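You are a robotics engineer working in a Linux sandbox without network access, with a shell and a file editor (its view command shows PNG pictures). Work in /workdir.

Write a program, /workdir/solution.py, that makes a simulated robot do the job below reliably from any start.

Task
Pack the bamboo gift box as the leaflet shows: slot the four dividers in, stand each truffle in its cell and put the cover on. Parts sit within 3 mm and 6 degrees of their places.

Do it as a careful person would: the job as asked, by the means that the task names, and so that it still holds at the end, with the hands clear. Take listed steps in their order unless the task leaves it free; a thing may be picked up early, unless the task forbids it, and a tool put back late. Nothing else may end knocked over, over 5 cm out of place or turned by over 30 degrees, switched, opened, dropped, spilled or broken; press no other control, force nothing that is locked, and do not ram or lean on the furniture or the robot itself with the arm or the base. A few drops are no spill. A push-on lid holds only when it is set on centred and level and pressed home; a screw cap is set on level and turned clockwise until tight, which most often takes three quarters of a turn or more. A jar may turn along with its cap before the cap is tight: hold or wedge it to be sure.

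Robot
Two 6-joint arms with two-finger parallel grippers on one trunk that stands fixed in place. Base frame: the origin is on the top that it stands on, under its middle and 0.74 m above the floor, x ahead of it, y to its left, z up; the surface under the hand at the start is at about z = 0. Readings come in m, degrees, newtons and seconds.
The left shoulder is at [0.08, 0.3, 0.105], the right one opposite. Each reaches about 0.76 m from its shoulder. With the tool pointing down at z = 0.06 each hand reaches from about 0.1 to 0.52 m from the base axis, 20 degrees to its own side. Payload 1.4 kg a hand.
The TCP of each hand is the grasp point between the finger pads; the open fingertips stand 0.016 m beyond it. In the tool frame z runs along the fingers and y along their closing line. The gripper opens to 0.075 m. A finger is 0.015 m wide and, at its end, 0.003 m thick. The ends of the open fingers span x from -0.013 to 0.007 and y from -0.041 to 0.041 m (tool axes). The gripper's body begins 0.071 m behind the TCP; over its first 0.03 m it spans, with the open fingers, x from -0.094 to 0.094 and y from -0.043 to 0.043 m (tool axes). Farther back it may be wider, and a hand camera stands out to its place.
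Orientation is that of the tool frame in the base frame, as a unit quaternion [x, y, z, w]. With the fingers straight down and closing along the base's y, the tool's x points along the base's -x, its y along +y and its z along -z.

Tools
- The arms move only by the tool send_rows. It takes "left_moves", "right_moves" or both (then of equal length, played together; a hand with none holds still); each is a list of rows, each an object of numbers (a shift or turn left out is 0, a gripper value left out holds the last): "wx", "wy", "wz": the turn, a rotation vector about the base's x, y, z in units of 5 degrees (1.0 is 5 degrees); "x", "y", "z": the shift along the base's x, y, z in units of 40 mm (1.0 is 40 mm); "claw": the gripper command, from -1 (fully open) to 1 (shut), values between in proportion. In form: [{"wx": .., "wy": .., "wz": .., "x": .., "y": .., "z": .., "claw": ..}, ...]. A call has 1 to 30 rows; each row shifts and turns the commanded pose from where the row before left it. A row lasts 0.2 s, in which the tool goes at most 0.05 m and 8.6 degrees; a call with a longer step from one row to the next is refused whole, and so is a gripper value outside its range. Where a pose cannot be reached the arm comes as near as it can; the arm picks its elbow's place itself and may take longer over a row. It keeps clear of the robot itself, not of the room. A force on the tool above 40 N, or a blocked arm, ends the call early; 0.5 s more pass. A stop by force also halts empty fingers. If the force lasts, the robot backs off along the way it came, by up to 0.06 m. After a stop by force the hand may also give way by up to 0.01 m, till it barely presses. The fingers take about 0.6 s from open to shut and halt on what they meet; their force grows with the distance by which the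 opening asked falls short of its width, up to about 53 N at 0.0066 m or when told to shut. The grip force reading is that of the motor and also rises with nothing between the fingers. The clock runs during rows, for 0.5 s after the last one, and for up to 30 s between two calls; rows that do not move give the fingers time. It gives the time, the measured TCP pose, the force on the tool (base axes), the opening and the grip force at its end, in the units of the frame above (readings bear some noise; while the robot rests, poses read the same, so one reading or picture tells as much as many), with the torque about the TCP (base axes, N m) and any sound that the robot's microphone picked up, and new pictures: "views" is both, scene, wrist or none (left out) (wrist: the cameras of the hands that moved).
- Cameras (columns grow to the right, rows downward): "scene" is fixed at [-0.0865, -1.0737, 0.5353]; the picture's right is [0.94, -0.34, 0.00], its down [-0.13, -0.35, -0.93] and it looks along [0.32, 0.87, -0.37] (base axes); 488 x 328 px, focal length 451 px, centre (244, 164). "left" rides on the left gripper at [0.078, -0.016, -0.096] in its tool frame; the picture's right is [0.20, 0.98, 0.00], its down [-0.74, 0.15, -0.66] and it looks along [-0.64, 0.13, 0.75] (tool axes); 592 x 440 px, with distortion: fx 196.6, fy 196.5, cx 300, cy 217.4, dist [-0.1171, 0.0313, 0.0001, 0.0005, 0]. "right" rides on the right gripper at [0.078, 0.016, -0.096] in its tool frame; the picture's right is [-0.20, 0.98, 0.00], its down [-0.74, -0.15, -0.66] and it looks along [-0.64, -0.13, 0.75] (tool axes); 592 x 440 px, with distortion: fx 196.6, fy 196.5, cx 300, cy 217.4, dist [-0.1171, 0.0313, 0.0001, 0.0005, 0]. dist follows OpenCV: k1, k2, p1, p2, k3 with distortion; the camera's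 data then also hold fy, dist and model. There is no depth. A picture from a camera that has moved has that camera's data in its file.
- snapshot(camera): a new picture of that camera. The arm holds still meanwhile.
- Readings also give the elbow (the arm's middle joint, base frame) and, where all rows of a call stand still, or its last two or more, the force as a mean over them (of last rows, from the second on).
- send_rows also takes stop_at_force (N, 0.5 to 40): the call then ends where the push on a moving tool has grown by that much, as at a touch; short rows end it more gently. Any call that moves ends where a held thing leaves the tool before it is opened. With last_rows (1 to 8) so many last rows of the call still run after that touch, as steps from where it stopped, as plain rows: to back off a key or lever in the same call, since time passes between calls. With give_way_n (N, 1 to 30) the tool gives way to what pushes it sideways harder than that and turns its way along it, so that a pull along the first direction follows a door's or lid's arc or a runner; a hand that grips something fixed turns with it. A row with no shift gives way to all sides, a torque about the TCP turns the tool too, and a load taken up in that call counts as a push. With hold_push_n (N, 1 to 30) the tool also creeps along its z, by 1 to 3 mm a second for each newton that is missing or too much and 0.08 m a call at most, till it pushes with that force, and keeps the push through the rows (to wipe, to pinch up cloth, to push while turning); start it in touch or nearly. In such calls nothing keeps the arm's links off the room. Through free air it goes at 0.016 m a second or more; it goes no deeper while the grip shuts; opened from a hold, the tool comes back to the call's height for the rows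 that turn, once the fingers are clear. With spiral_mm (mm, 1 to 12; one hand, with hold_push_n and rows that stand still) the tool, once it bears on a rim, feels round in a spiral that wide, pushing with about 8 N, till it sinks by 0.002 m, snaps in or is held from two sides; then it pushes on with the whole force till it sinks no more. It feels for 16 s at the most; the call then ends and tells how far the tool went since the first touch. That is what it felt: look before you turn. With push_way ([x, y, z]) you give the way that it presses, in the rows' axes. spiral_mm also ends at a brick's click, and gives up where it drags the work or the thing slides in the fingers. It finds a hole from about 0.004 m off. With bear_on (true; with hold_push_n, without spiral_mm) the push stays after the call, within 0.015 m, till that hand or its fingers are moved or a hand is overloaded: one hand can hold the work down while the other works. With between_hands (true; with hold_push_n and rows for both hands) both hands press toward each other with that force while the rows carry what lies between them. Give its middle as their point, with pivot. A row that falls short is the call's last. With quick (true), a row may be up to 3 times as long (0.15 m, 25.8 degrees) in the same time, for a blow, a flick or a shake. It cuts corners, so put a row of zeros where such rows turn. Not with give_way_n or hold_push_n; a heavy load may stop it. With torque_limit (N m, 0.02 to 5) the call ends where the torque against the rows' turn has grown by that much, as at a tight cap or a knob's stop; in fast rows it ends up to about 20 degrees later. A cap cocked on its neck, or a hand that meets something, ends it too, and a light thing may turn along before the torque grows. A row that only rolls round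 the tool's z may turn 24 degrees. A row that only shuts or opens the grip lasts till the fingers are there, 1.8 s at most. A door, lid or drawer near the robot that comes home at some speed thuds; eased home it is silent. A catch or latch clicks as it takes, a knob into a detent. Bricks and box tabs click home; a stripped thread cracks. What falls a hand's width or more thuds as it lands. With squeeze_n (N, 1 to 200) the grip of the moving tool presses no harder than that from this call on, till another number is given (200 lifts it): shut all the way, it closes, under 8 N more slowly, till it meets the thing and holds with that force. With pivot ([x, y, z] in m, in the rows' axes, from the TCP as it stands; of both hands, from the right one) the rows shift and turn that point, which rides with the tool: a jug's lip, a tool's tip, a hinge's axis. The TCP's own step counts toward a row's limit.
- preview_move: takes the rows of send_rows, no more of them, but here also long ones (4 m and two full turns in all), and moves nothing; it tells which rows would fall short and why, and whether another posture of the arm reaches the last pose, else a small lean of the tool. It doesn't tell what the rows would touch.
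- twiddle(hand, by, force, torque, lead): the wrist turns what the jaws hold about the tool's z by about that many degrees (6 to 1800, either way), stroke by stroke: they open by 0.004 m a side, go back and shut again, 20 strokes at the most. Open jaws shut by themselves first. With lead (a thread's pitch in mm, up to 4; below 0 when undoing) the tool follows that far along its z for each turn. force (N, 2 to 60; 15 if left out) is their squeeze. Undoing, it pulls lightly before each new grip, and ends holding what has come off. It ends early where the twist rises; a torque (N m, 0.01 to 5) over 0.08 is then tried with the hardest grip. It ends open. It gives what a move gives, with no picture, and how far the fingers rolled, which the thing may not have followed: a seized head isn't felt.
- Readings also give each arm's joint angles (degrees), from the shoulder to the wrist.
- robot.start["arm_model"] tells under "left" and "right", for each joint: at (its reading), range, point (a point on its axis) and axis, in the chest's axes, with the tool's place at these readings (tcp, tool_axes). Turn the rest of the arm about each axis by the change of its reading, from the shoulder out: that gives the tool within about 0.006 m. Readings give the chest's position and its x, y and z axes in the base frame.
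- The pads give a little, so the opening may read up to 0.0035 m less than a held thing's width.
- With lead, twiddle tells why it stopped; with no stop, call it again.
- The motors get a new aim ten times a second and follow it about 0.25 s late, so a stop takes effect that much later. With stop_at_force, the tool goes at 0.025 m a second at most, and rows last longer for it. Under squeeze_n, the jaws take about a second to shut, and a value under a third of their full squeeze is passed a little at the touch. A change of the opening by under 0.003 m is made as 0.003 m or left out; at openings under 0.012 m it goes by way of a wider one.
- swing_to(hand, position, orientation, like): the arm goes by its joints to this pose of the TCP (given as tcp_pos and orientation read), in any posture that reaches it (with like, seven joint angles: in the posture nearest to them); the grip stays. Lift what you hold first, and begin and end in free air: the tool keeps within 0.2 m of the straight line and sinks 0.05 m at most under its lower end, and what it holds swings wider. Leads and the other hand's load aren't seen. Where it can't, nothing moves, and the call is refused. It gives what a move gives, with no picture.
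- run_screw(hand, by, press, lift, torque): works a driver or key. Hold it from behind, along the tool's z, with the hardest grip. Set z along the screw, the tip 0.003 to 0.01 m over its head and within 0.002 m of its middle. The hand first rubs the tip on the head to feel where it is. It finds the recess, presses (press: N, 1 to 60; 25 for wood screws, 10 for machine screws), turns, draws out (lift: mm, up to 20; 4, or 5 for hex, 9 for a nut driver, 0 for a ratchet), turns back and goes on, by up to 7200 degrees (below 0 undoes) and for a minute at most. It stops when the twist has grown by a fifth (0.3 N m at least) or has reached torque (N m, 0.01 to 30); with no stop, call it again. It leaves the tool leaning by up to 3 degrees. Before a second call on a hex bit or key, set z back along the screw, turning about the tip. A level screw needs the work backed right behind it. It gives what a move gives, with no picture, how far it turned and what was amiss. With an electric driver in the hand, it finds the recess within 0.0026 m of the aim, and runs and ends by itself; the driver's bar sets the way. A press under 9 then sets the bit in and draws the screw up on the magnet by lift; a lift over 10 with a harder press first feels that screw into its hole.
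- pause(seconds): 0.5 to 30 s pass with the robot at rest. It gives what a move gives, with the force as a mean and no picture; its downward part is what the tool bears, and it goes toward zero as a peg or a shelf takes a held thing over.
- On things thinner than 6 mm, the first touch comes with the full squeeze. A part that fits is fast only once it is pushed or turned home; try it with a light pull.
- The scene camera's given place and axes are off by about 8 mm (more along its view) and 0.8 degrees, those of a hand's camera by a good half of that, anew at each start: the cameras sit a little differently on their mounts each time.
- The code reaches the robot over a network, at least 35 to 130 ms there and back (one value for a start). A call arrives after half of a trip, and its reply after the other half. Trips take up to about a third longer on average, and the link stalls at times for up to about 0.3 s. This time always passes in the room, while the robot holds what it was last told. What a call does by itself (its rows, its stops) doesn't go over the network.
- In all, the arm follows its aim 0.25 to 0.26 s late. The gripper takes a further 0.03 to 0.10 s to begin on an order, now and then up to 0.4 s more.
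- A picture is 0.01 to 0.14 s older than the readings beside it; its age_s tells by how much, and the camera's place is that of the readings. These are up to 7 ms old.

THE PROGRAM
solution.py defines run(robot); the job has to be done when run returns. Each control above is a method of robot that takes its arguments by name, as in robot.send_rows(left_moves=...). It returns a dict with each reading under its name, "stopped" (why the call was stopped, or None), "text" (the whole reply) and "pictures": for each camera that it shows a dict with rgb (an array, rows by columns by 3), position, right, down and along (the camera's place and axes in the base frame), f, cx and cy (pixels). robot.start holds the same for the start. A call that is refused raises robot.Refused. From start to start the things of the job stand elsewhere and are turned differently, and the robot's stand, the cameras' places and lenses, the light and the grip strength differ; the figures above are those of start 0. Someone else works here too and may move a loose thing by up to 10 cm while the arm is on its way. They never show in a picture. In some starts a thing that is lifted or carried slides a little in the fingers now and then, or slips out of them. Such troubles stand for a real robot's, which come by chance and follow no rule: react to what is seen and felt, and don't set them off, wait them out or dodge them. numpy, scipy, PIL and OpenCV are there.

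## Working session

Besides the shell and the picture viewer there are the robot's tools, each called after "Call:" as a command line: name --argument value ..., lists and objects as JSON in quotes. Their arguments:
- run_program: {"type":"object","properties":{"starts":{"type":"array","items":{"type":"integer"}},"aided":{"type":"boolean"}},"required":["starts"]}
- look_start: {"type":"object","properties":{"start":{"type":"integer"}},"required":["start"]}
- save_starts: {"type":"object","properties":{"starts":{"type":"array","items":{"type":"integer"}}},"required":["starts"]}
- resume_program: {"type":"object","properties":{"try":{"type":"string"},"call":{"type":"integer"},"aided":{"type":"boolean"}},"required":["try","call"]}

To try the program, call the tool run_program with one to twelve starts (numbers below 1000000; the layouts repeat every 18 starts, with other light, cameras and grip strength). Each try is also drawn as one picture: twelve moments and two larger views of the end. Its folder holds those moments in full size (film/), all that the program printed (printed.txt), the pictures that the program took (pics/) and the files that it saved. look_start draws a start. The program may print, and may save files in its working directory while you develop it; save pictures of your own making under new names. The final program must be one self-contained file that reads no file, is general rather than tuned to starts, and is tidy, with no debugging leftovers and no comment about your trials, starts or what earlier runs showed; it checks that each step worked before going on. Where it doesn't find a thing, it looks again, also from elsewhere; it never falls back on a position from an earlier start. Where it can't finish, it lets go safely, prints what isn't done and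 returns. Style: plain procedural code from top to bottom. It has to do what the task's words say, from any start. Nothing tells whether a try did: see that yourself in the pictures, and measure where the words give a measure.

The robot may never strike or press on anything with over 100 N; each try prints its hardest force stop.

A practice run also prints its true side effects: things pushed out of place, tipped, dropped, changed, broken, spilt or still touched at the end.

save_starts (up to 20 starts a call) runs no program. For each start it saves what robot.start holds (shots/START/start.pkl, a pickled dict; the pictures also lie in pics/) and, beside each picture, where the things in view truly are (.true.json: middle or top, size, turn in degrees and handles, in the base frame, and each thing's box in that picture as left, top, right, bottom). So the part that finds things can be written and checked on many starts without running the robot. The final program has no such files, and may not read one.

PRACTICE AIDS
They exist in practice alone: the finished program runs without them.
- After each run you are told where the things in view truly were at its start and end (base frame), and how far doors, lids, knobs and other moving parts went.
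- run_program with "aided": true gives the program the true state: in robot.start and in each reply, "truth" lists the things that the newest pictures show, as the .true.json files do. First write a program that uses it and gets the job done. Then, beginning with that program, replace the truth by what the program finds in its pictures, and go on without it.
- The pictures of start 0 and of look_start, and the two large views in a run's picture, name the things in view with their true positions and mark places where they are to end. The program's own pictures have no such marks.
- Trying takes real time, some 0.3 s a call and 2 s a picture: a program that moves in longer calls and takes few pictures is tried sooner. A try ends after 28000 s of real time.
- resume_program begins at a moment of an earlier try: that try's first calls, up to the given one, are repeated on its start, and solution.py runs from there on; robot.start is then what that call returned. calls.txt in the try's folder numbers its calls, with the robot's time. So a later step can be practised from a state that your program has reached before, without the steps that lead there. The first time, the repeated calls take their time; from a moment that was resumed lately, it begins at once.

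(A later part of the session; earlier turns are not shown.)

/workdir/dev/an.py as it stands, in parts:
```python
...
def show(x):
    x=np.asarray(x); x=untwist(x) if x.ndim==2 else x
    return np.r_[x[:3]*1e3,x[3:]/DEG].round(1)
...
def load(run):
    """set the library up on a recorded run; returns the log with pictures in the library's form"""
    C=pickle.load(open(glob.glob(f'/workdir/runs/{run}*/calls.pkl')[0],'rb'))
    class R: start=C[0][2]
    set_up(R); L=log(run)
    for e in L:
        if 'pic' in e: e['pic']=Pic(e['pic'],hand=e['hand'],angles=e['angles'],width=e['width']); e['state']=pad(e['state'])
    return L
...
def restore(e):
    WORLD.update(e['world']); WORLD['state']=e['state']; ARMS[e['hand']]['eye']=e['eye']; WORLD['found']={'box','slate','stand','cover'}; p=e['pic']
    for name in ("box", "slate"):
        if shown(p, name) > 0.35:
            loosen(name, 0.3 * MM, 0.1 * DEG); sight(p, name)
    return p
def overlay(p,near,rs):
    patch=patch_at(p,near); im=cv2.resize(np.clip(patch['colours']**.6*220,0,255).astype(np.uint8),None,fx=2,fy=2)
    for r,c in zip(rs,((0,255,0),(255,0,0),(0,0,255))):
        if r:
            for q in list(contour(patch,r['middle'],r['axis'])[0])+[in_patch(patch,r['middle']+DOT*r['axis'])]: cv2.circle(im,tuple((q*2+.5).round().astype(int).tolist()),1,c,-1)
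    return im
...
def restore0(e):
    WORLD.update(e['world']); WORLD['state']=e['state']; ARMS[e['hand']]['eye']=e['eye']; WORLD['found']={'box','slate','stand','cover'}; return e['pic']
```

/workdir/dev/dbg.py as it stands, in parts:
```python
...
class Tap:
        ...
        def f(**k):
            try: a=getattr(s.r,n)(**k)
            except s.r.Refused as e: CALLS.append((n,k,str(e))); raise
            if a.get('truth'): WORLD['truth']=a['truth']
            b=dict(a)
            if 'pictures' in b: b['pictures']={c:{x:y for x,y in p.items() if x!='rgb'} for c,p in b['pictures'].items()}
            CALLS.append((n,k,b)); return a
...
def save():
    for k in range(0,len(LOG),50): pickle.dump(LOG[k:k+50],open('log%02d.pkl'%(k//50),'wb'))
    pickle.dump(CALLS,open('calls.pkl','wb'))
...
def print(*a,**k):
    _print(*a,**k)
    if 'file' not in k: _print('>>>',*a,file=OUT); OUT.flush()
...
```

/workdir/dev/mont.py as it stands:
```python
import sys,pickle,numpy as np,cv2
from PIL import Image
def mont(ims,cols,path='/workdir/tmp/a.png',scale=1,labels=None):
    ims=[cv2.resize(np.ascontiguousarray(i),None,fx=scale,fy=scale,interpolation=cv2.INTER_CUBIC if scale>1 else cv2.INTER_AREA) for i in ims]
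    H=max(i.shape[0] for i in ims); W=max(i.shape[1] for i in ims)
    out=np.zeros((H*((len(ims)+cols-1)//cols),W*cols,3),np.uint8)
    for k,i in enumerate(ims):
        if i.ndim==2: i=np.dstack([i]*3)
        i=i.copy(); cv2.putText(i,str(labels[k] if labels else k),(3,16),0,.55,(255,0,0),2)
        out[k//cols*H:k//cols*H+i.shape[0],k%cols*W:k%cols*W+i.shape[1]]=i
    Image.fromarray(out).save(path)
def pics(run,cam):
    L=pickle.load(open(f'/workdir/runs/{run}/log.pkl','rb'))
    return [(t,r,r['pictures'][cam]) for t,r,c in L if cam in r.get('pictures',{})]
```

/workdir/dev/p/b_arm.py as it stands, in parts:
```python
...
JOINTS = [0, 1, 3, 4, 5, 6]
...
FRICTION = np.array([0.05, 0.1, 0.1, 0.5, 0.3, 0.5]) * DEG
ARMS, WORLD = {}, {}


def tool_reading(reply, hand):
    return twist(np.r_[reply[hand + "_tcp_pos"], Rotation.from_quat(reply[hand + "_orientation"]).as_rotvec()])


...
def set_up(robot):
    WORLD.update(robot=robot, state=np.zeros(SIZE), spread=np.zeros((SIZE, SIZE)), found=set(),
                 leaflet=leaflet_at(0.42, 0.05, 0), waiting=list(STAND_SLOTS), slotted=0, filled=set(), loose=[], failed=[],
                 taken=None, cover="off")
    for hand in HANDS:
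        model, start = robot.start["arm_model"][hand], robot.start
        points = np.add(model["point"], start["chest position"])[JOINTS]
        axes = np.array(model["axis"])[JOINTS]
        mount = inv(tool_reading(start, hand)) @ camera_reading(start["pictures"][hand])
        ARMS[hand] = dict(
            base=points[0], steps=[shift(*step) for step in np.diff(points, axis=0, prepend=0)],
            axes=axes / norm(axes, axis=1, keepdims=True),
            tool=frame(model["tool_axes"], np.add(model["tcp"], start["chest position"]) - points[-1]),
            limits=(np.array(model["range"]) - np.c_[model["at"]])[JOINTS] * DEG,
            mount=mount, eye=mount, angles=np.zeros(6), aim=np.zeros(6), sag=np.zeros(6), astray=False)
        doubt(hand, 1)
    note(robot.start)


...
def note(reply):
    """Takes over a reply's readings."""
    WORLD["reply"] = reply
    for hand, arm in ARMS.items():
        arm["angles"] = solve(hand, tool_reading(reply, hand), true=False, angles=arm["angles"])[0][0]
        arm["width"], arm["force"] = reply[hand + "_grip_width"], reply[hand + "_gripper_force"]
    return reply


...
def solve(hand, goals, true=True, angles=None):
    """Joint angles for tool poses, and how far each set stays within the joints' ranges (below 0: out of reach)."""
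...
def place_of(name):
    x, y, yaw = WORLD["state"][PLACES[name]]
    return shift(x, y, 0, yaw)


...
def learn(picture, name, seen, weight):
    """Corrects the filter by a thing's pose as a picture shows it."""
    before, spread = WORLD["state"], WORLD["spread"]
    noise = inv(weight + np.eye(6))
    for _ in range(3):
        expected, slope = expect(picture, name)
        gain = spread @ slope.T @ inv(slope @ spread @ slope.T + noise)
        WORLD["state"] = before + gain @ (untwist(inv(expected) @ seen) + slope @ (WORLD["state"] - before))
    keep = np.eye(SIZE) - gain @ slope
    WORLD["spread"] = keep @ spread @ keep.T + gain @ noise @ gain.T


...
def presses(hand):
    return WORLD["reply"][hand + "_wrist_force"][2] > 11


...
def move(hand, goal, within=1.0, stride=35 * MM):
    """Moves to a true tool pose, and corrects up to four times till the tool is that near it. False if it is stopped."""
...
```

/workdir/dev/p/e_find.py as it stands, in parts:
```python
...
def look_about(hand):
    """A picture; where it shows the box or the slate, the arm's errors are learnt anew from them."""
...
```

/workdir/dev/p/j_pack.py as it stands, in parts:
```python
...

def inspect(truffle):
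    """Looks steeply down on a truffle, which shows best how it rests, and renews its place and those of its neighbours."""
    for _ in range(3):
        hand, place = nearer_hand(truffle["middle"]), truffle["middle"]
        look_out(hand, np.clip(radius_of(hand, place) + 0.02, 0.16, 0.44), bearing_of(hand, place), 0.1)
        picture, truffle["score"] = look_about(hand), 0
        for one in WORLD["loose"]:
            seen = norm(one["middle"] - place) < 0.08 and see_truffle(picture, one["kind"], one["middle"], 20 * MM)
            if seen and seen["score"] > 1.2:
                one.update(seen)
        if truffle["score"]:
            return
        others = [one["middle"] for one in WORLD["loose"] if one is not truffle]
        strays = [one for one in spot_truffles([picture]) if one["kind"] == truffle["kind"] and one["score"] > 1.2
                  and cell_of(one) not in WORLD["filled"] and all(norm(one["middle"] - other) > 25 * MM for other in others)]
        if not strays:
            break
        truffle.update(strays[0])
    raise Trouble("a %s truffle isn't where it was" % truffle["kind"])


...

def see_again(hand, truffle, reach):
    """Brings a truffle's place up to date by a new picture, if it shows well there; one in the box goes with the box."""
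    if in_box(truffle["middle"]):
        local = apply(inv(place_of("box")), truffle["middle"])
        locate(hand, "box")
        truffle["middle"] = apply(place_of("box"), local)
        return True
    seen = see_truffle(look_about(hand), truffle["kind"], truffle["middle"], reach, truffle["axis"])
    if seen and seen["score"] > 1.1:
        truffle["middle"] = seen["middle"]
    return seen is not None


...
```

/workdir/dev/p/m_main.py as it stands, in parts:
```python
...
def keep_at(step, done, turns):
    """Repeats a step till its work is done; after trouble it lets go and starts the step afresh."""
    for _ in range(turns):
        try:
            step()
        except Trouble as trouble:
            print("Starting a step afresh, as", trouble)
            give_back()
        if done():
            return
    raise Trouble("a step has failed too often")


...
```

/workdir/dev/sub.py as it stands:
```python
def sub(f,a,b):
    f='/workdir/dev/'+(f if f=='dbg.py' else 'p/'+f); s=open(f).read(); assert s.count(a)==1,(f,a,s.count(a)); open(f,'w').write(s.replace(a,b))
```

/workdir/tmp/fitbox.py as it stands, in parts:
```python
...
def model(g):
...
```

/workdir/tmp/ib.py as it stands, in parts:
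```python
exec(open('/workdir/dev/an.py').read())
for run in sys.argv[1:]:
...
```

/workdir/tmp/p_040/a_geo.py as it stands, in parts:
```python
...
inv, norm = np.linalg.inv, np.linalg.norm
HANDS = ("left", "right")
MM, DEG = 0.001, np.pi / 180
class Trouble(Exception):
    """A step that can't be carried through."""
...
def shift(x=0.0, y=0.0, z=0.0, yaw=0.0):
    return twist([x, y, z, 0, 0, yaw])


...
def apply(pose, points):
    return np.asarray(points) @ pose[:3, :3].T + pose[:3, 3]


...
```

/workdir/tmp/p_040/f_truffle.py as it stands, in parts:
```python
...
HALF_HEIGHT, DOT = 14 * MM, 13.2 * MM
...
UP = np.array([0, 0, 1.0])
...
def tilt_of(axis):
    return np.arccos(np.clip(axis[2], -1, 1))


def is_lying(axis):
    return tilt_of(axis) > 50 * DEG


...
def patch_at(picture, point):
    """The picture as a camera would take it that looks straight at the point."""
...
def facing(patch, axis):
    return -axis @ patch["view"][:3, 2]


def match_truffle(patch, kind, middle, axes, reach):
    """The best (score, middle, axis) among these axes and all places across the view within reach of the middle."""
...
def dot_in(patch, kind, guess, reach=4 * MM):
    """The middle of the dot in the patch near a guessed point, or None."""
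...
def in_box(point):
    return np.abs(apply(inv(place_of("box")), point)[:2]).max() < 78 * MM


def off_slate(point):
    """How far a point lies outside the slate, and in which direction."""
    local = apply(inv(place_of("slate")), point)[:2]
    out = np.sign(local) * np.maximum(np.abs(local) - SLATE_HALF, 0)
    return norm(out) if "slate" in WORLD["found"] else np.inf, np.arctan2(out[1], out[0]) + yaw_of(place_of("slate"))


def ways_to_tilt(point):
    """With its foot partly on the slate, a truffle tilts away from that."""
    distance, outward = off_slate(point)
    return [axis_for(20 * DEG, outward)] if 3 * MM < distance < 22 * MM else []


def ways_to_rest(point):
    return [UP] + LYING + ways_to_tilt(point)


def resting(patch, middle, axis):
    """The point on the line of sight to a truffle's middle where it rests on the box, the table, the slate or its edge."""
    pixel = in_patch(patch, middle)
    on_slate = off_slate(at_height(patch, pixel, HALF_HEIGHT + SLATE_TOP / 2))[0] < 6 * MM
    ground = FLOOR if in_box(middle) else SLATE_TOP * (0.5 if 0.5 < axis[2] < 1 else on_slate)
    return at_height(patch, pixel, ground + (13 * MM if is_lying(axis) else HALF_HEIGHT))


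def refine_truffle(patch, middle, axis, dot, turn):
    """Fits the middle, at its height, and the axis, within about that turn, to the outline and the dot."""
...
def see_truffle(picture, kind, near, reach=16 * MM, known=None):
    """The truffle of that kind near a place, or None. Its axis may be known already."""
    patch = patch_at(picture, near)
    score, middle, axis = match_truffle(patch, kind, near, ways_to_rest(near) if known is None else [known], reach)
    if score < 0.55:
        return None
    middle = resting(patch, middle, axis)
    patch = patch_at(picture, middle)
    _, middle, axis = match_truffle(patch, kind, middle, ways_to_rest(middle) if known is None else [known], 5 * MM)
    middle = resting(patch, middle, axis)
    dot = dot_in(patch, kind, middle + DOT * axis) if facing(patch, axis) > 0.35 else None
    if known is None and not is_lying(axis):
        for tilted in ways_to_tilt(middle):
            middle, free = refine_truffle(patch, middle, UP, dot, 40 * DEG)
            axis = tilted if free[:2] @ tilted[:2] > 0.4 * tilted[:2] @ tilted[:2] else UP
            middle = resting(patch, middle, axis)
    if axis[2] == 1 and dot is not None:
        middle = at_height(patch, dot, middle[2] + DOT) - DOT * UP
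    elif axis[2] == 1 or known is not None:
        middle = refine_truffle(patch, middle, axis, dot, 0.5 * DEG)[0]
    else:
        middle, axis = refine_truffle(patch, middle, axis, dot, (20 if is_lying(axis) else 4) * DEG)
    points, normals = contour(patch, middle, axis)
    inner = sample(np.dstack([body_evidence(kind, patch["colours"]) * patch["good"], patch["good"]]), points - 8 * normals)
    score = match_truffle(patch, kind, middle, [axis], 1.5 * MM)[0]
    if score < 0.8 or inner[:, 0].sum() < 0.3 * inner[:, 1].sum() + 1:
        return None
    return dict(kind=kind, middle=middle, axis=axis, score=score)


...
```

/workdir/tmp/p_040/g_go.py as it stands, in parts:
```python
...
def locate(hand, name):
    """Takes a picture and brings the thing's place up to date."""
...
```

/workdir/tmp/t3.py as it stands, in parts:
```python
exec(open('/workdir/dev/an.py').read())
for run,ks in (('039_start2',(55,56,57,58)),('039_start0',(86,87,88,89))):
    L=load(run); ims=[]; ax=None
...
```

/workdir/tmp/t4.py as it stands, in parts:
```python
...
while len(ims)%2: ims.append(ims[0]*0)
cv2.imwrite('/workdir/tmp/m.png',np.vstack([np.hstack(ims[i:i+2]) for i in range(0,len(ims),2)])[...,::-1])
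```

```bash
cd /workdir; cat > tmp/t5.py <<'E'
exec(open('/workdir/dev/an.py').read())
L=load('039_start2'); ims=[]
print([(t['centre'],t.get('tilt'),t.get('yaw')) for t in L[55]['truth'] if abs(t['centre'][0]-.262)<.003 or 'slate' in t['name']])
for k in (55,56,57,58):
    e=L[k]; p=restore(e); who,kind,near,r=e['seen'][0]
    print(k,show(place_of('slate')),np.array(off_slate(r['middle']))*[1e3,1/DEG],ways_to_tilt(r['middle']))
    patch=patch_at(p,r['middle']); dot=dot_in(patch,kind,r['middle']+DOT*UP,8*MM)
    m,a=refine_truffle(patch,r['middle'],UP,dot,40*DEG); print(m*1e3,tilt_of(a)/DEG,np.arctan2(a[1],a[0])/DEG,'facing',facing(patch,UP))
    ims.append(overlay(p,near,[r,dict(middle=m,axis=a)]))
cv2.imwrite('/workdir/tmp/m.png',np.hstack(ims)[...,::-1])
E
python tmp/t5.py
```

```text
[([0.261, -0.013, 0.017], 0, 18.0), ([0.262, -0.326, 0.017], 19, 124.0), ([0.333, -0.22, 0.003], 0, -90.0)]
55 [ 341.6 -218.6    0.     0.     0.     0.7] [ 15.4 -89.3] [array([ 0. , -0.3,  0.9])]
[ 272.1 -326.7   14. ] 12.037015000991662 -87.37830749505092 facing 0.9475348278481242
56 [ 341.4 -218.8    0.     0.     0.     0.6] [ 18.5 -89.4] [array([ 0. , -0.3,  0.9])]
[ 269.3 -332.6   14. ] 4.086560684152058 -27.52612128598835 facing 0.8724080494728956
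57 [ 341.4 -218.8    0.     0.     0.     0.6] [ 11.4 -89.4] [array([ 0. , -0.3,  0.9])]
[ 270.3 -327.5   14.2] 31.43022649072891 -97.09525851541393 facing 0.8913052952737552
58 [ 341.3 -218.9    0.     0.     0.     0.6] [  9.1 -89.4] [array([ 0. , -0.3,  0.9])]
[ 271.  -324.3   19. ] 8.487894697264814 -84.69919875418641 facing 0.8307189876854156
```

View /workdir/tmp/m.png

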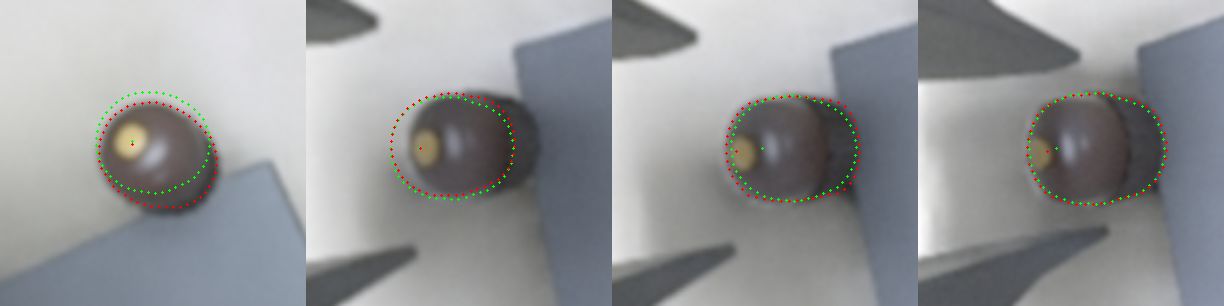

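```bash
cd /workdir; cat > tmp/t6.py <<'E'
exec(open('/workdir/dev/an.py').read())
for run in sys.argv[1:]:
    try: L=load(run)
    except Exception as x: continue
    for k,e in enumerate(L):
        S=[s for s in e.get('seen',[]) if s[0]=='inspect' and s[3] and not is_lying(s[3]['axis'])]
        if not S or not e['truth'] or 'spread' not in e['world'] or e['world']['spread'] is None: continue
        restore0(e)
        S=[s for s in S if ways_to_tilt(s[3]['middle'])]
        if not S: continue
        p=restore(e)
        for who,kind,near,r in S:
            T=[t for t in e['truth'] if kind in t['name'] and 'truffle' in t['name']]
            if not T: continue
            t=min(T,key=lambda t:norm(t['centre']-r['middle']))
            if norm(t['centre']-r['middle'])>.025: continue
            patch=patch_at(p,near); score,middle,axis=match_truffle(patch,kind,near,ways_to_rest(near),20*MM)
            middle=resting(patch,middle,axis); patch=patch_at(p,middle)
            _,middle,axis=match_truffle(patch,kind,middle,ways_to_rest(middle),5*MM); middle=resting(patch,middle,axis)
            dot=dot_in(patch,kind,middle+DOT*axis) if facing(patch,axis)>.35 else None
            W=ways_to_tilt(middle)
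            if not W: print(run,k,'no ways',t['tilt']); continue
            tl=W[0]; u=tl[:2]/norm(tl[:2]); out=[]
            for a0 in (UP,(UP+tl)/norm(UP+tl),tl):
                m0=middle+DOT*(axis-a0)
                m,a=refine_truffle(patch,resting(patch,m0,a0),a0,dot,40*DEG); out.append(np.arcsin(a[:2]@u)/DEG)
            m,a=refine_truffle(patch,middle,UP,dot,40*DEG)
            sc=[match_truffle(patch,kind,resting(patch,middle,a0),[a0],5*MM)[0] for a0 in (UP,tl)]
            print(run,k,kind[0],'true',t['tilt'],'old %.0f'%(np.arcsin(a[:2]@u)/DEG),np.array(out).round(0),'score %.2f %.2f'%tuple(sc),'facing %.2f'%facing(patch,UP),'dist %.0f'%(off_slate(middle)[0]*1e3),'dot' if dot is not None else '',flush=True)
E
R=$(ls runs | grep -E '^(03[2-9]|040)'); export OMP_NUM_THREADS=1 OPENBLAS_NUM_THREADS=1; echo $R | xargs -n 4 -P 2 python tmp/t6.py 2>&1 | sort -k5,5n | cut -c1-120
```

```text
040_start8 133 d true 18 old 18 [18. 17. 18.] score 2.03 1.99 facing 0.96 dist 14 dot
039_start2 55 d true 19 old 17 [17. 18. 18.] score 1.97 1.88 facing 0.95 dist 14 dot
039_start0 86 d true 22 old 20 [-5. 20. 20.] score 1.68 1.99 facing 0.95 dist 10 dot
```

```bash
cd /workdir; cat > tmp/t7.py <<'E'
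exec(open('/workdir/dev/an.py').read())
import re
rows=[]
for run in sys.argv[1:]:
    L=load(run); T=open(glob.glob(f'/workdir/runs/{run}*')[0]+'/trace.txt').read()
    rel={int(m[4]):m for m in re.findall(r'release (\w+) \(.*?\) tool-goal \[(.*?)\] allowed \S+ xaxis \[(.*?)\] true \[(.*?)\](?s:.*?)in_cell \(.*?\) pic(\d+) off \S+ .*? true \[(.*?)\]',T)}
    for k,e in enumerate(L):
        if e['tag'].startswith('look_about<see_again') and not L[k+1]['tag'].startswith('look_about<see_again'):
            j=k
            while 'see_again' in L[j-1]['tag']: j-=1
            first=L[j]['seen'][0][2]; last=e['seen'][0][3]
            n=k+1
            while n<len(L) and 'check_cell' not in L[n]['tag'] and 'inspect' not in L[n]['tag']: n+=1
            if n not in rel or not last or last['axis'][2]<1: continue
            m=rel[n]; f=lambda s:np.array(s.split(),float); tg,xa,tr,fin=f(m[1]),f(m[2]),f(m[3]),f(m[5])
            u=xa[:2]/norm(xa[:2]); x=e['tool'][:2,0]/norm(e['tool'][:2,0]); w=last['middle']-e['cam'][:3,3]
            rows.append((np.arccos(-w[2]/norm(w))/DEG,(last['middle']-first)[:2]@x*1e3,(last['middle']-first)[2]*1e3,(tr-tg)[:2]@u,(fin-tg)[:2]@u,tr[2],tg[2],L[j-1]['hand']==e['hand'],int(run.split('start')[1]),k))
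rows=np.array(rows); np.save('/workdir/tmp/rows.npy',rows)
print('view, d, dz, err at release, final, true z, tool z, same hand')
print(rows[(rows[:,0]>42)|(rows[:,0]<25)][np.argsort(rows[(rows[:,0]>42)|(rows[:,0]<25)][:,0])])
r=rows[(rows[:,0]<=42)&(rows[:,0]>=25)&(abs(rows[:,3])<6)]; print(len(r),r.mean(0),r.std(0),np.polyfit(r[:,1],r[:,4],1).round(2)*10)
E
python tmp/t7.py 038_start3 038_start4 039_start0 039_start1 039_start2 039_start5 040_start6 040_start7 040_start8 040_start10 040_start11
```

```text
view, d, dz, err at release, final, true z, tool z, same hand
[[ 24.9   0.8   0.   -0.9  -0.9   0.   -0.3   1.    2.   90. ]
 [ 42.2   1.    0.   -0.4  -0.4   0.    1.6   1.    0.  106. ]
 [ 42.4  -0.5   0.    0.6   0.6  -0.    0.2   1.    5.  111. ]
 [ 43.4  -1.6   0.    3.6   3.6   0.    1.9   1.    5.   91. ]
 [ 43.8  -1.1   0.    1.6   1.6   0.    1.    1.    3.  170. ]
 [ 44.7  -0.4   0.1   1.6   1.6   0.   -0.3   1.    2.  120. ]
 [ 50.6  -2.5   0.    6.3   6.3  -0.    1.4   1.    5.  123. ]
 [ 50.9  -0.2   0.    2.2   2.2   0.    1.1   1.    6.  133. ]
 [ 51.4   0.1   0.    1.7   1.7   0.    1.8   1.    4.   91. ]
 [ 52.2  -0.7   0.4   1.6   1.6   0.    0.8   0.    8.   96. ]
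 [ 52.3  -3.1   0.1  -1.4  -1.4   0.    1.2   0.    4.  128. ]
 [ 54.6  -0.9   0.1   1.1   1.    0.   -1.9   0.    0.  121. ]
 [ 55.1   0.6   0.    2.1   2.1   0.    1.4   1.    0.  155. ]
 [ 61.2  10.1   0.    4.5   4.5   0.    1.5   1.    8.  126. ]
 [ 64.6   3.4   2.9  -0.9  -0.9   0.   -0.3   1.    0.  135. ]
 [ 72.4   2.4   0.7   2.5   2.5   0.    0.8   1.   11.   82. ]]
77 [ 36.3  -0.3   0.1   0.3   0.2   0.1   0.5   0.9   5.4 117.3] [ 1.   1.2  0.6  1.2  1.1  0.5  0.9  0.3  3.4 35.4] [-0.4  1.9]
```

```bash
cd /workdir; tail -22 runs/040_start9/trace.txt | cut -c1-200; python - <<'E'
import pickle,numpy as np
np.set_printoptions(precision=2,suppress=True,linewidth=200)
C=pickle.load(open('/workdir/runs/040_start9/calls.pkl','rb'))
for n,k,r in C[-7:]:
    if n=='send_rows':
        m=k.get('right_moves') or k.get('left_moves'); a=np.array([[x.get(q,0) for q in ('x','y','z','wx','wy','wz')] for x in m]); print(len(a),a[:3]*[40,40,40,5,5,5])
    print(n, r if isinstance(r,str) else (r.get('right_joint angles'),r['text'][:300].split('time_s')[0]))
print(C[0][2]['arm_model']['right']['range'])
E
```

```text
t2047.7 c1458 rise right x1 to [100.9 -63.   90. ] miss [-0.7  1.6 -1.1 -0.2  0.   0.4] F[1.5, 2.2, -2.0] w25.1/1.6  
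t2051.1 c1459 swing right x1 to [388.2 166.1  90. ] miss [12.9  0.7  1.2 -0.7  1.7  0.3] F[-5.9, -7.3, -2.7] w25.1/1.7  
   track n25 pic403 sup 0.81 innov [-1.6  0.2  1.3  0.4  0.4  0.1]
t2057.3 c1465 close_in right x5 to [387.6 165.6  60.3] miss [ 3.9  1.8  3.7 -0.4  0.4  0.1] F[-1.1, -1.2, 0.4] w25.1/1.9  
   track n25 pic404 sup 0.62 innov [ 2.  -1.   1.2  0.4  0.2 -0.1]
t2059.0 c1467 close_in right x1 to [389.1 164.6  60.3] miss [ 1.2  0.3 -0.5  0.1 -0.   0. ] F[7.1, 8.4, 0.8] w25.1/1.4  
   track n25 pic405 sup 0.62 innov [1.3 0.1 1.9 0.6 0.1 0. ]
t2061.5 c1469 close_in right x1 to [390.1 163.9  34.3] miss [ 0.   0.7  0.1 -0.2  0.1 -0.1] F[0.6, 0.0, -1.9] w25.1/1.8  
   track n25 pic406 sup 0.44 innov [ 1.5  1.9 -0.   0.2 -0.  -0.4]
   track n25 pic406 sup 0.16 innov [ 11.2 -55.8   0.7   0.1   0.1  -2.2]
   track n25 pic406 sup 0.31 innov [-4.4 19.8  0.1 -0.   0.  -0.7]
   track n25 pic406 sup 0.16 innov [ -9.4 -11.9   0.6   0.1  -0.   -2.8]
>>> Trying again, as the box is not to be seen
t2064.7 c1471 rise right x1 to [391.1 163.9  90. ] miss [ 0.9  1.8  0.1 -0.5  0.3  0.1] F[0.0, 0.7, -2.7] w25.1/1.7  
t2067.4 c1472 swing right x1 to [295.8  47.8 125. ] miss [ 1.2  0.2 -0.1  0.2  0.7  0.4] F[5.5, 5.8, 2.7] w25.1/1.2  
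   track n25 pic407 sup 0.78 innov [-2.6  2.1  2.7  0.6 -0.1  0.3]
t2070.7 c1474 swing right x1 to [388.  164.3  90. ] miss [ 3.6  3.9  2.9 -1.1  0.7  0.5] F[-1.8, -1.2, 0.4] w25.1/1.5  
   track n25 pic408 sup 0.73 innov [ 0.8 -1.6  0.6  0.3  0.1  0. ]
>>> Giving up, as row 1 steps farther than a row can; nothing moved
>>> The hands aren't drawn back, as row 1 steps farther than a row can; nothing moved
>>> Not done: 0 of the dividers, 1 of the truffles and the cover.
>>> done 4 8 off calls 1481 pics 409 cpu 434
10 [[12.78 17.97 -4.21  4.27  0.02  5.18]
 [ 9.7  13.32 -2.94  2.96 -0.06  4.09]
 [ 9.73 13.3  -2.94  3.02 -0.33  4.13]]
send_rows ([50.6, 63.5, 0.0, 16.9, 70.4, 65.7, -38.6], '')
snapshot (None, 'taken')
5 [[  1.12   0.82   3.95   0.44  -0.16  -0.72]
 [ -0.82  -1.79 -11.63  -0.27   0.33  -0.12]
 [ -0.81  -1.79 -11.63  -0.27   0.33  -0.12]]
send_rows ([50.6, 63.6, 0.0, 16.8, 70.4, 65.6, -38.8], '')
4 [[ -0.37  -0.64 -10.57   0.08   0.41  -0.43]
 [ -1.1   -1.96 -11.82  -0.36   0.38  -0.11]
 [ -1.11  -1.96 -11.82  -0.36   0.38  -0.11]]
send_rows ([50.5, 56.0, 0.0, 40.4, 56.8, 65.4, -38.7], '')
2 [[ 1.71 -0.83  5.11  0.48 -0.82 -0.41]
 [ 0.    0.    0.    0.    0.    0.  ]]
send_rows ([50.3, 54.5, 0.0, 42.3, 55.2, 65.4, -38.7], '')
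3 [[-20.56 -24.3  -76.36 -12.13  10.07   0.26]
 [ 19.97  25.13  77.8   12.46 -10.12  -0.05]
 [  0.     0.     0.     0.     0.     0.  ]]
send_rows row 1 steps farther than a row can; nothing moved
4 [[-20.49 -24.42 -76.26 -12.08  10.22   0.11]
 [  2.68   1.63  24.55   1.74  -1.35  -0.21]
 [ 15.9   17.61  82.5   10.96  -8.94  -0.2 ]]
send_rows row 1 steps farther than a row can; nothing moved
[[-148.0, 173.0], [-88.0, 118.0], [0.0, 0.0], [2.0, 175.0], [-88.0, 88.0], [2.0, 178.0], [-118.0, 118.0]]
```

```bash
cd /workdir; cat > tmp/t8.py <<'E'
exec(open('/workdir/dev/an.py').read())
L=load('040_start9'); a=ARMS['right']; print([s[:3,3]*1e3 for s in a['steps']],a['axes'],a['limits']/DEG,WORLD['robot'].start['arm_model']['right']['at'])
u,v=a['steps'][2][:3,3],a['steps'][3][:3,3]; print(np.arccos(u@v/norm(u)/norm(v))/DEG)
for run in '038_start3 038_start4 039_start0 039_start1 039_start2 039_start5 040_start6 040_start7 040_start8 040_start10 040_start11 040_start9'.split():
    C=pickle.load(open(f'/workdir/runs/{run}/calls.pkl','rb'))
    J=np.array([[r[h+'_joint angles'][3] for h in HANDS] for n,k,r in C if not isinstance(r,str) and 'left_joint angles' in r]); print(run,J.min(0),(J<27).sum(0),(J<40).sum(0))
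E
python tmp/t8.py
```

```text
[array([  60.1, -299.8,   64.3]), array([20. ,  0.1, 40.9]), array([110.3,   0.5, 239.9]), array([250.8,   1.2,  26.6]), array([ 40.2,   0.2, -73.6]), array([-39.1,   0. , -35.7])] [[ 0.  0.  1.]
 [-0.  1.  0.]
 [-0.  1.  0.]
 [-0.  1.  0.]
 [-1. -0. -0.]
 [ 0.  0. -1.]] [[-148.3  172.7]
 [-112.7   93.3]
 [ -71.   102. ]
 [-169.8    6.2]
 [ -87.7   88.3]
 [-118.6  117.4]] [0.27, 24.7, 0.0, 73.0, 81.76, 89.73, 0.6]
59.25386955935546
038_start3 [26.4 46.4] [1 0] [3 0]
038_start4 [23.3 35.1] [1 0] [4 2]
039_start0 [21.6 44.2] [3 0] [23  0]
039_start1 [43.  45.6] [0 0] [0 0]
039_start2 [30.2 47.4] [0 0] [3 0]
039_start5 [19.  46.1] [3 0] [23  0]
040_start6 [33.9 39. ] [0 0] [3 5]
040_start7 [49.4 46. ] [0 0] [0 0]
040_start8 [31.2 34.6] [0 0] [4 1]
040_start10 [32.8 46.2] [0 0] [1 0]
040_start11 [43.5 40.5] [0 0] [0 0]
040_start9 [19.1 16.8] [5 2] [28 16]
```

```bash
cd /workdir/dev; python - <<'E'
from sub import sub
sub('b_arm.py','''            limits=(np.array(model["range"]) - np.c_[model["at"]])[JOINTS] * DEG,
            mount=mount, eye=mount, angles=np.zeros(6), aim=np.zeros(6), sag=np.zeros(6), astray=False)
''','''            zero=np.array(model["at"]), limits=(np.array(model["range"]) - np.c_[model["at"]])[JOINTS] * DEG,
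            mount=mount, eye=mount, aim=np.zeros(6), sag=np.zeros(6), astray=False)
        upper, lower = np.diff(points[1:4], axis=0)
        ARMS[hand]["limits"][2, 0] = LEAST_BEND - np.arccos(upper @ lower / norm(upper) / norm(lower))
''')
sub('b_arm.py','''ARMS, WORLD = {}, {}
''','''LEAST_BEND = 12 * DEG
ARMS, WORLD = {}, {}
''')
sub('b_arm.py','''        arm["angles"] = solve(hand, tool_reading(reply, hand), true=False, angles=arm["angles"])[0][0]
''','''        roughly = (reply[hand + "_joint angles"] - arm["zero"])[JOINTS] * DEG
        arm["angles"] = solve(hand, tool_reading(reply, hand), true=False, angles=roughly)[0][0]
''')
sub('f_truffle.py','''            middle, free = refine_truffle(patch, middle, UP, dot, 40 * DEG)
''','''            halfway = (UP + tilted) / norm(UP + tilted)
            middle, free = refine_truffle(patch, resting(patch, middle + DOT * (axis - halfway), halfway), halfway, dot, 40 * DEG)
''')
sub('j_pack.py','''def see_again(hand, truffle, reach):
    """Brings a truffle's place up to date by a new picture, if it shows well there; one in the box goes with the box."""
    if in_box(truffle["middle"]):
        local = apply(inv(place_of("box")), truffle["middle"])
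        locate(hand, "box")
        truffle["middle"] = apply(place_of("box"), local)
        return True
    seen = see_truffle(look_about(hand), truffle["kind"], truffle["middle"], reach, truffle["axis"])
    if seen and seen["score"] > 1.1:
        truffle["middle"] = seen["middle"]
    return seen is not None
''','''def see_again(hand, truffle, reach, share=1):
    """Corrects a truffle's place by a share of what a new picture shows; in the box, only if that is well off."""
    seen = see_truffle(look_at(hand, truffle), truffle["kind"], truffle["middle"], reach, truffle["axis"])
    if seen and seen["score"] > 1.1 and norm(seen["middle"] - truffle["middle"]) > 3 * MM * in_box(truffle["middle"]):
        truffle["middle"] = truffle["middle"] + share * (seen["middle"] - truffle["middle"])
    return seen is not None
''')
sub('j_pack.py','''def inspect(truffle):
''','''def look_at(hand, truffle):
    """A picture near a truffle; one that lies in the box goes with the box."""
    if not in_box(truffle["middle"]):
        return look_about(hand)
    local = apply(inv(place_of("box")), truffle["middle"])
    picture = locate(hand, "box")
    truffle["middle"] = apply(place_of("box"), local)
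    return picture


def inspect(truffle):
''')
sub('j_pack.py','''picture, truffle["score"] = look_about(hand), 0
        for one in WORLD["loose"]:
            seen = norm(one["middle"] - place) < 0.08 and''','''picture, truffle["score"] = look_at(hand, truffle), 0
        for one in WORLD["loose"]:
            seen = norm(one["middle"] - place) < 0.08 and''')
sub('j_pack.py','''        for _ in range(3):
            move(hand, shift(*truffle["middle"]) @ step, MM, 8 * MM)
            sightings += see_again(hand, truffle, reach)
''','''        for share in (1, 1 / 2, 1 / 3):
            if not move(hand, shift(*truffle["middle"]) @ step, MM, 8 * MM) or presses(hand):
                raise Trouble("the %s hand met something" % hand)
            sightings += see_again(hand, truffle, reach, share)
''')
sub('m_main.py','''        except Trouble as trouble:
            print("Starting''','''        except (Trouble, WORLD["robot"].Refused) as trouble:
            print("Starting''')
E
cd ..; grep -h 'pick_truffle' runs/03[89]*/trace.txt runs/040*/trace.txt | grep -oE 'F\[.*\]' | tr -d 'F[],' | awk '{print $3}' | sort -n | tail -12 | tr '\n' ' '; for r in 6 7; do cat runs/040_start$r/printed.txt; done
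```

```text
2.6 2.8 2.8 2.8 2.8 2.8 3.5 5.3 5.8 7.4 21.3 22.9 Starting a step afresh, as the cover isn't between the fingers
The box is packed.
done 4 9 home calls 860 pics 225 cpu 216
Trying again, as the divider doesn't go down into its slots
Trying again, as the divider doesn't go down into its slots
The box is packed.
done 4 9 home calls 644 pics 168 cpu 158
```

```bash
cd /workdir; n=$(grep -n 'Trying again' runs/040_start7/trace.txt | head -1 | cut -d: -f1); sed -n "$((n-42)),$((n+48))p" runs/040_start7/trace.txt | cut -c1-150
```

```text
t235.0 c146 rise left x1 to [248.8 149.   80. ] miss [-0.2  0.2 -1.2  0.   0.1 -0. ] F[-0.7, 0.4, -2.8] w15.1/0.0  
t238.3 c147 swing left x1 to [250.6 143.8  86. ] miss [-0.4 -0.1  0.2  0.1 -0.2 -0.4] F[-2.5, 1.4, -1.7] w15.1/0.1  
   track n15 pic38 sup 0.74 innov [ 0.1  2.4  0.3 -0.   0.1  0.3]
   strip_rise pic38 [0.4 0.4]
t241.6 c149 swing left x1 to [245.2 375.4 125. ] miss [-0.6  0.2 -0.2  0.5  0.   0.1] F[3.1, 0.6, 0.6] w15.1/0.0  
   track n4 pic39 sup 0.96 innov [ 0.1  0.2  0.4 -0.  -0.  -0.2]
t244.3 c151 swing left x1 to [273.8 341.4  90. ] miss [ 0.4  0.  -1.2  0.2  0.1 -0.2] F[3.9, 0.9, 0.9] w15.1/0.0  
t245.7 c152 grip left 19 -> 19.2 force 0.1
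t247.2 c153 close_in left x1 to [273.8 341.4  56. ] miss [-0.1 -0.5  0.5  0.   0.1  0. ] F[0.2, -0.5, 0.9] w19.2/0.0  
   track n4 pic40 sup 0.94 innov [-0.8 -1.2 -0.3 -0.   0.1 -0. ]
t250.3 c156 close_in left x2 to [274.2 340.6  34. ] miss [-0.5 -0.5 -0.1  0.  -0.   0. ] F[1.0, 0.5, 0.4] w19.2/0.0  
   track n4 pic41 sup 0.95 innov [-0.2  0.  -0.1 -0.   0.   0.2]
t251.8 c158 close_in left x1 to [274.3 340.7  34. ] miss [-0.3  0.2  0.   0.  -0.  -0.2] F[-2.7, 0.2, -0.6] w19.2/0.0  
   track n4 pic42 sup 0.93 innov [-0.   0.1 -0.   0.   0.   0.1]
t253.2 c160 grip left 0 -> 2.2 force 54.2
t254.7 c161 lift_strip left x1 to [274.8 341.2  49.4] miss [-0.3 -0.3 -0.7  0.3 -0.3 -0. ] F[1.0, 0.1, -2.5] w2.2/54.2  
t256.2 c162 rise left x1 to [274.3 341.1  90. ] miss [-0.4 -0.9 -0.4  0.   0.   0.1] F[-0.1, -0.3, -2.3] w2.2/54.3  
t262.3 c163 swing left x1 to [201.6 149.8  90. ] miss [ 0.8 -0.5  0.4 -0.2  0.6  0.4] F[1.0, -0.6, 0.7] w2.2/53.6  
   track n16 pic43 sup 0.76 innov [-0.5 -2.  -0.1 -0.   0.  -0.5]
t264.3 c165 close_in left x1 to [201.6 149.1  66. ] miss [ 0.5  0.1  0.9 -0.2  0.4  0.3] F[-0.1, 0.9, 1.9] w2.2/54.4  
   track n16 pic44 sup 0.78 innov [ 0.1 -0.7 -0.1  0.   0.  -0.2]
   held_strip pic44 [-1.  -0.6  0.   0.   0.   0.3]
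t267.5 c168 close_in left x2 to [201.1 149.8  51. ] miss [ 0.2 -0.2  0.1  0.1 -0.  -0. ] F[1.4, -2.3, 0.1] w2.2/54.2  
   track n16 pic45 sup 0.79 innov [-0.1  0.3  0.2  0.   0.1  0.1]
t269.2 c170 close_in left x1 to [201.  149.9  51. ] miss [ 0.3 -0.1 -0.2  0.1 -0.1 -0.1] F[1.7, -1.9, 0.2] w2.2/54.2  
   track n16 pic46 sup 0.78 innov [-0.2  0.2  0.1  0.   0.1  0.1]
t271.0 c172 slot_in left x1 to [200.9 150.   48. ] miss [-1.4 -0.3  0.6 -0.   0.   0. ] F[2.4, -3.5, 5.5] w2.2/54.2  
t272.0 c173 slot_in left x1 to [201.4 149.2  47.2] miss [-1.6  0.2  0.6 -0.1 -0.4  0.2] F[-3.2, 2.9, 1.3] w2.2/54.3  
t273.1 c174 slot_in left x1 to [200.5 150.8  46.5] miss [-0.1 -0.4  0.5  0.3 -0.1  0. ] F[1.5, -3.2, 6.0] w2.2/54.2  
t274.2 c175 slot_in left x1 to [200.3 148.5  45.8] miss [-2.2 -0.3  0.3  0.3 -0.6  0. ] F[-3.4, 1.9, 4.3] w2.2/53.9  
t275.2 c176 slot_in left x1 to [201.6 151.5  45.1] miss [ 0.1  0.3  0.8  0.4 -0.2  0.2] F[0.6, -5.0, 4.2] w2.2/54.3  
t276.5 c177 slot_in left x1 to [200.9 148.   44.4] miss [-2.7 -0.3  0.4 -0.1 -0.7  0.2] F[-2.1, 1.0, 4.6] w2.2/53.9  
t277.6 c178 slot_in left x1 to [201.  151.5  43.6] miss [ 0.4 -0.3 -0.1 -0.  -0.2  0. ] F[0.6, -4.2, 5.6] w2.2/54.6  
t278.7 c179 slot_in left x1 to [200.1 149.5  42.6] miss [-0.6 -0.1  0.3  0.1 -0.1 -0.3] F[1.4, -1.5, 4.6] w2.2/53.7  
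t279.9 c180 slot_in left x1 to [201.5 150.   41.4] miss [-1.   0.6  0.8 -0.  -0.2  0. ] F[-0.6, -0.8, 5.2] w2.2/53.8  
t280.9 c181 close_in left x1 to [200.9 150.   40. ] miss [-0.8  0.3  1.4 -0.  -0.2 -0.1] F[1.0, -0.9, 13.0] w2.2/54.1  
   track n16 pic47 sup 0.79 innov [-0.1 -0.5 -0.7 -0.1  0.1  0.1]
t283.4 c183 level_strip left x1 to [201.  149.8  64. ] miss [ 2.3 -0.5 -1.9 -0.4  0.6 -0.1] F[2.0, -1.7, -0.3] w2.2/53.7  
t285.1 c184 level_strip left x1 to [213.  149.7  64. ] miss [ 2.4  0.2 -1.1 -0.4  0.6  0.1] F[0.1, -1.0, 0.0] w2.2/53.8  
t286.6 c185 level_strip left x1 to [213.  149.7  54. ] miss [ 1.8  0.8  0.4 -0.2  0.6 -0.2] F[0.8, -1.0, 5.6] w2.2/53.7  
t287.9 c186 level_strip left x1 to [213.  149.7  50. ] miss [ 0.8  0.6 -0.5 -0.2  0.3 -0. ] F[-2.6, 4.5, 4.5] w2.2/53.7  
t288.9 c187 level_strip left x1 to [213.  149.7  47. ] miss [ 0.4  0.3  2.1 -0.2  0.2 -0. ] F[-1.4, -0.7, 12.8] w2.2/54.4  
>>> Trying again, as the divider doesn't go down into its slots
t290.4 c188 rise left x1 to [212.7 149.3  90. ] miss [ 0.6  0.  -1.   0.   0.2 -0.1] F[-0.4, 1.1, -2.8] w2.2/53.6  
t292.9 c189 swing left x1 to [226.1 145.4 125. ] miss [ 0.1 -0.5 -0.1 -0.2  0.1 -0.4] F[-1.6, 0.4, -2.2] w2.2/54.2  
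   track n16 pic48 sup 0.76 innov [ 0.2  1.3  0.1 -0.1 -0.   0.1]
t296.0 c191 swing left x1 to [201.7 149.7  90. ] miss [ 0.7 -0.2 -1.   0.1  0.1  0.4] F[2.5, -3.2, 0.8] w2.2/54.7  
   track n16 pic49 sup 0.78 innov [ 0.5 -1.  -0.1 -0.  -0.1 -0.3]
t298.0 c193 close_in left x1 to [202.  149.3  66. ] miss [ 0.6  0.3 -0.1  0.1  0.3 -0.2] F[0.6, -0.5, 1.5] w2.2/53.8  
   track n16 pic50 sup 0.78 innov [-0.2 -0.5 -0.1  0.  -0.1 -0.1]
   held_strip pic50 [-1.  -0.5  0.   0.   0.   0.3]
t300.2 c195 close_in left x1 to [201.3 150.   51. ] miss [ 0.4 -0.5  0.2  0.1  0.5 -0.1] F[-0.9, 0.9, -0.1] w2.2/53.7  
   track n16 pic51 sup 0.79 innov [ 0.3  0.8  0.   0.  -0.   0.3]
t304.1 c199 close_in left x3 to [201.4 150.3  51. ] miss [ 0.2  0.6 -0.1 -0.   0.  -0.2] F[-1.1, 1.9, -0.1] w2.2/54.0  
   track n16 pic52 sup 0.78 innov [ 0.2  0.5  0.   0.1 -0.   0.1]
t305.8 c201 slot_in left x1 to [201.5 150.5  48. ] miss [ 0.1 -0.1  0.4 -0.   0.2  0.1] F[0.5, -5.1, 4.6] w2.2/53.8  
t306.9 c202 slot_in left x1 to [202.  149.6  47.2] miss [-0.3  0.2  0.2 -0.  -0.1 -0. ] F[-2.1, 0.9, 3.6] w2.2/53.9  
t308.0 c203 slot_in left x1 to [201.  151.3  46.5] miss [ 1.6 -0.5 -0.3  0.1 -0.  -0. ] F[1.5, -4.6, 5.5] w2.2/53.9  
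t309.1 c204 slot_in left x1 to [200.9 149.   45.8] miss [-0.7 -0.5  0.3 -0.1  0.1  0.1] F[0.7, -1.2, 1.5] w2.2/53.6  
t310.4 c205 slot_in left x1 to [202.1 151.9  45.1] miss [ 1.7 -0.1 -0.1  0.2  0.5  0.2] F[-0.2, -6.6, 5.8] w2.2/53.9  
t311.4 c206 slot_in left x1 to [201.5 148.5  44.4] miss [-1.1  0.5 -0.3  0.1 -0.3 -0.3] F[-1.6, 1.8, 1.2] w2.2/54.0  
t312.5 c207 slot_in left x1 to [201.5 152.   43.6] miss [ 1.7 -0.6  0.2  0.1  0.4  0.2] F[-0.1, -6.5, 3.8] w2.2/54.4  
t313.6 c208 slot_in left x1 to [200.7 150.   42.6] miss [ 0.  -0.7  0.8  0.2  0.3  0.2] F[2.7, -3.9, 4.3] w2.2/54.2  
t314.6 c209 slot_in left x1 to [202.1 150.4  41.4] miss [ 0.3  0.   0.7 -0.   0.2  0.2] F[-2.0, -3.9, 6.8] w2.2/53.8  
t315.9 c210 close_in left x1 to [201.5 150.5  40. ] miss [ 0.4 -0.4  0.7 -0.1  0.3  0.2] F[-1.3, -1.1, 11.9] w2.2/54.2  
   track n16 pic53 sup 0.79 innov [-0.1  0.6 -0.4  0.1 -0.  -0.1]
t318.2 c212 level_strip left x1 to [201.4 150.7  64. ] miss [-2.4  0.9 -1.5 -0.3 -0.8  0.1] F[0.6, 0.6, -2.6] w2.2/54.2  
t319.8 c213 level_strip left x1 to [213.4 150.6  64. ] miss [-0.8 -0.1 -0.3  0.1 -0.1  0.2] F[-2.6, 2.0, -0.6] w2.2/53.7  
t321.3 c214 level_strip left x1 to [213.4 150.6  54. ] miss [-0.6  0.3  0.8  0.  -0.2  0.1] F[-0.1, -0.4, 2.9] w2.2/53.6  
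t322.6 c215 level_strip left x1 to [213.4 150.6  50. ] miss [-0.5  0.4  3.7  0.  -0.4  0.1] F[0.9, -0.1, 12.5] w2.2/53.8  
t323.8 c216 level_strip left x1 to [213.4 150.6  47. ] miss [-2.1  0.1  3.5  0.  -0.4  0.1] F[-1.6, -3.1, 15.7] w2.2/54.1  
>>> Trying again, as the divider doesn't go down into its slots
t325.3 c217 rise left x1 to [213.3 152.7  90. ] miss [-2.2 -0.  -0.6 -0.2 -0.2  0.1] F[-0.1, -0.8, -1.9] w2.2/54.3  
t327.8 c218 swing left x1 to [226.4 146.4 125. ] miss [-0.8 -0.1  1.   0.4  0.  -0.7] F[-2.4, 2.0, -3.1] w2.2/53.9  
   track n16 pic54 sup 0.76 innov [-0.3  0.3 -0.1 -0.2  0.1  0.1]
t331.0 c220 swing left x1 to [201.9 150.   90. ] miss [ 0.2 -0.6 -0.5 -0.  -0.1  0.4] F[2.8, -2.4, 1.5] w2.2/53.5  
   track n16 pic55 sup 0.77 innov [-0.4 -1.7  0.3 -0.2  0.  -0.4]
t333.0 c222 close_in left x1 to [201.7 149.4  66. ] miss [ 0.1  1.1 -0.1  0.  -0.  -0.1] F[-0.5, 0.7, 1.1] w2.2/54.2  
   track n16 pic56 sup 0.79 innov [ 0.1 -0.2 -0.2 -0.  -0.   0. ]
   held_strip pic56 [-1.  -0.5  0.   0.   0.   0.3]
t335.1 c224 close_in left x1 to [201.3 150.2  51. ] miss [ 0.2 -0.3  0.   0.3  0.3  0.1] F[-0.7, -1.3, 2.4] w2.2/53.8  
   track n16 pic57 sup 0.78 innov [ 0.6  0.8 -0.3  0.   0.   0.3]
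t336.8 c226 close_in left x1 to [201.6 150.6  51. ] miss [ 0.2  0.3  0.4 -0.3 -0.2 -0.1] F[-3.0, 1.7, -1.5] w2.2/54.3  
   track n16 pic58 sup 0.77 innov [0.  0.8 0.2 0.  0.  0.1]
t338.5 c228 slot_in left x1 to [201.6 151.   48. ] miss [-0.  -0.   0.9  0.1  0.1  0.1] F[1.2, -4.5, 5.6] w2.2/54.3  
t339.6 c229 slot_in left x1 to [202.1 150.2  47.2] miss [-0.2 -0.   1.   0.1  0.1  0.1] F[0.0, -2.0, 6.5] w2.2/54.2  
t340.6 c230 slot_in left x1 to [201.1 151.8  46.5] miss [ 1.3 -0.6 -0.4  0.1  0.1 -0.1] F[-1.8, -0.7, 5.2] w2.2/54.1  
t341.7 c231 slot_in left x1 to [201.  149.5  45.8] miss [-0.  -0.4 -0.6 -0.3 -0.2 -0.1] F[-1.7, 1.1, 3.1] w2.2/54.0  
t343.0 c232 slot_in left x1 to [202.2 152.5  45.1] miss [ 1.9 -0.2 -0.1 -0.2  0.4  0.2] F[0.5, -6.5, 5.1] w2.2/54.2  
t344.1 c233 slot_in left x1 to [201.6 149.   44.4] miss [-0.3  0.1 -0.4  0.1  0.2 -0.4] F[0.7, 0.7, 2.0] w2.2/53.8  
t345.5 c234 slot_in left x1 to [201.6 152.5  43.6] miss [ 1.6  0.6 -1.2  0.1  0.4 -0. ] F[1.8, -4.0, 1.3] w2.2/53.7  
```

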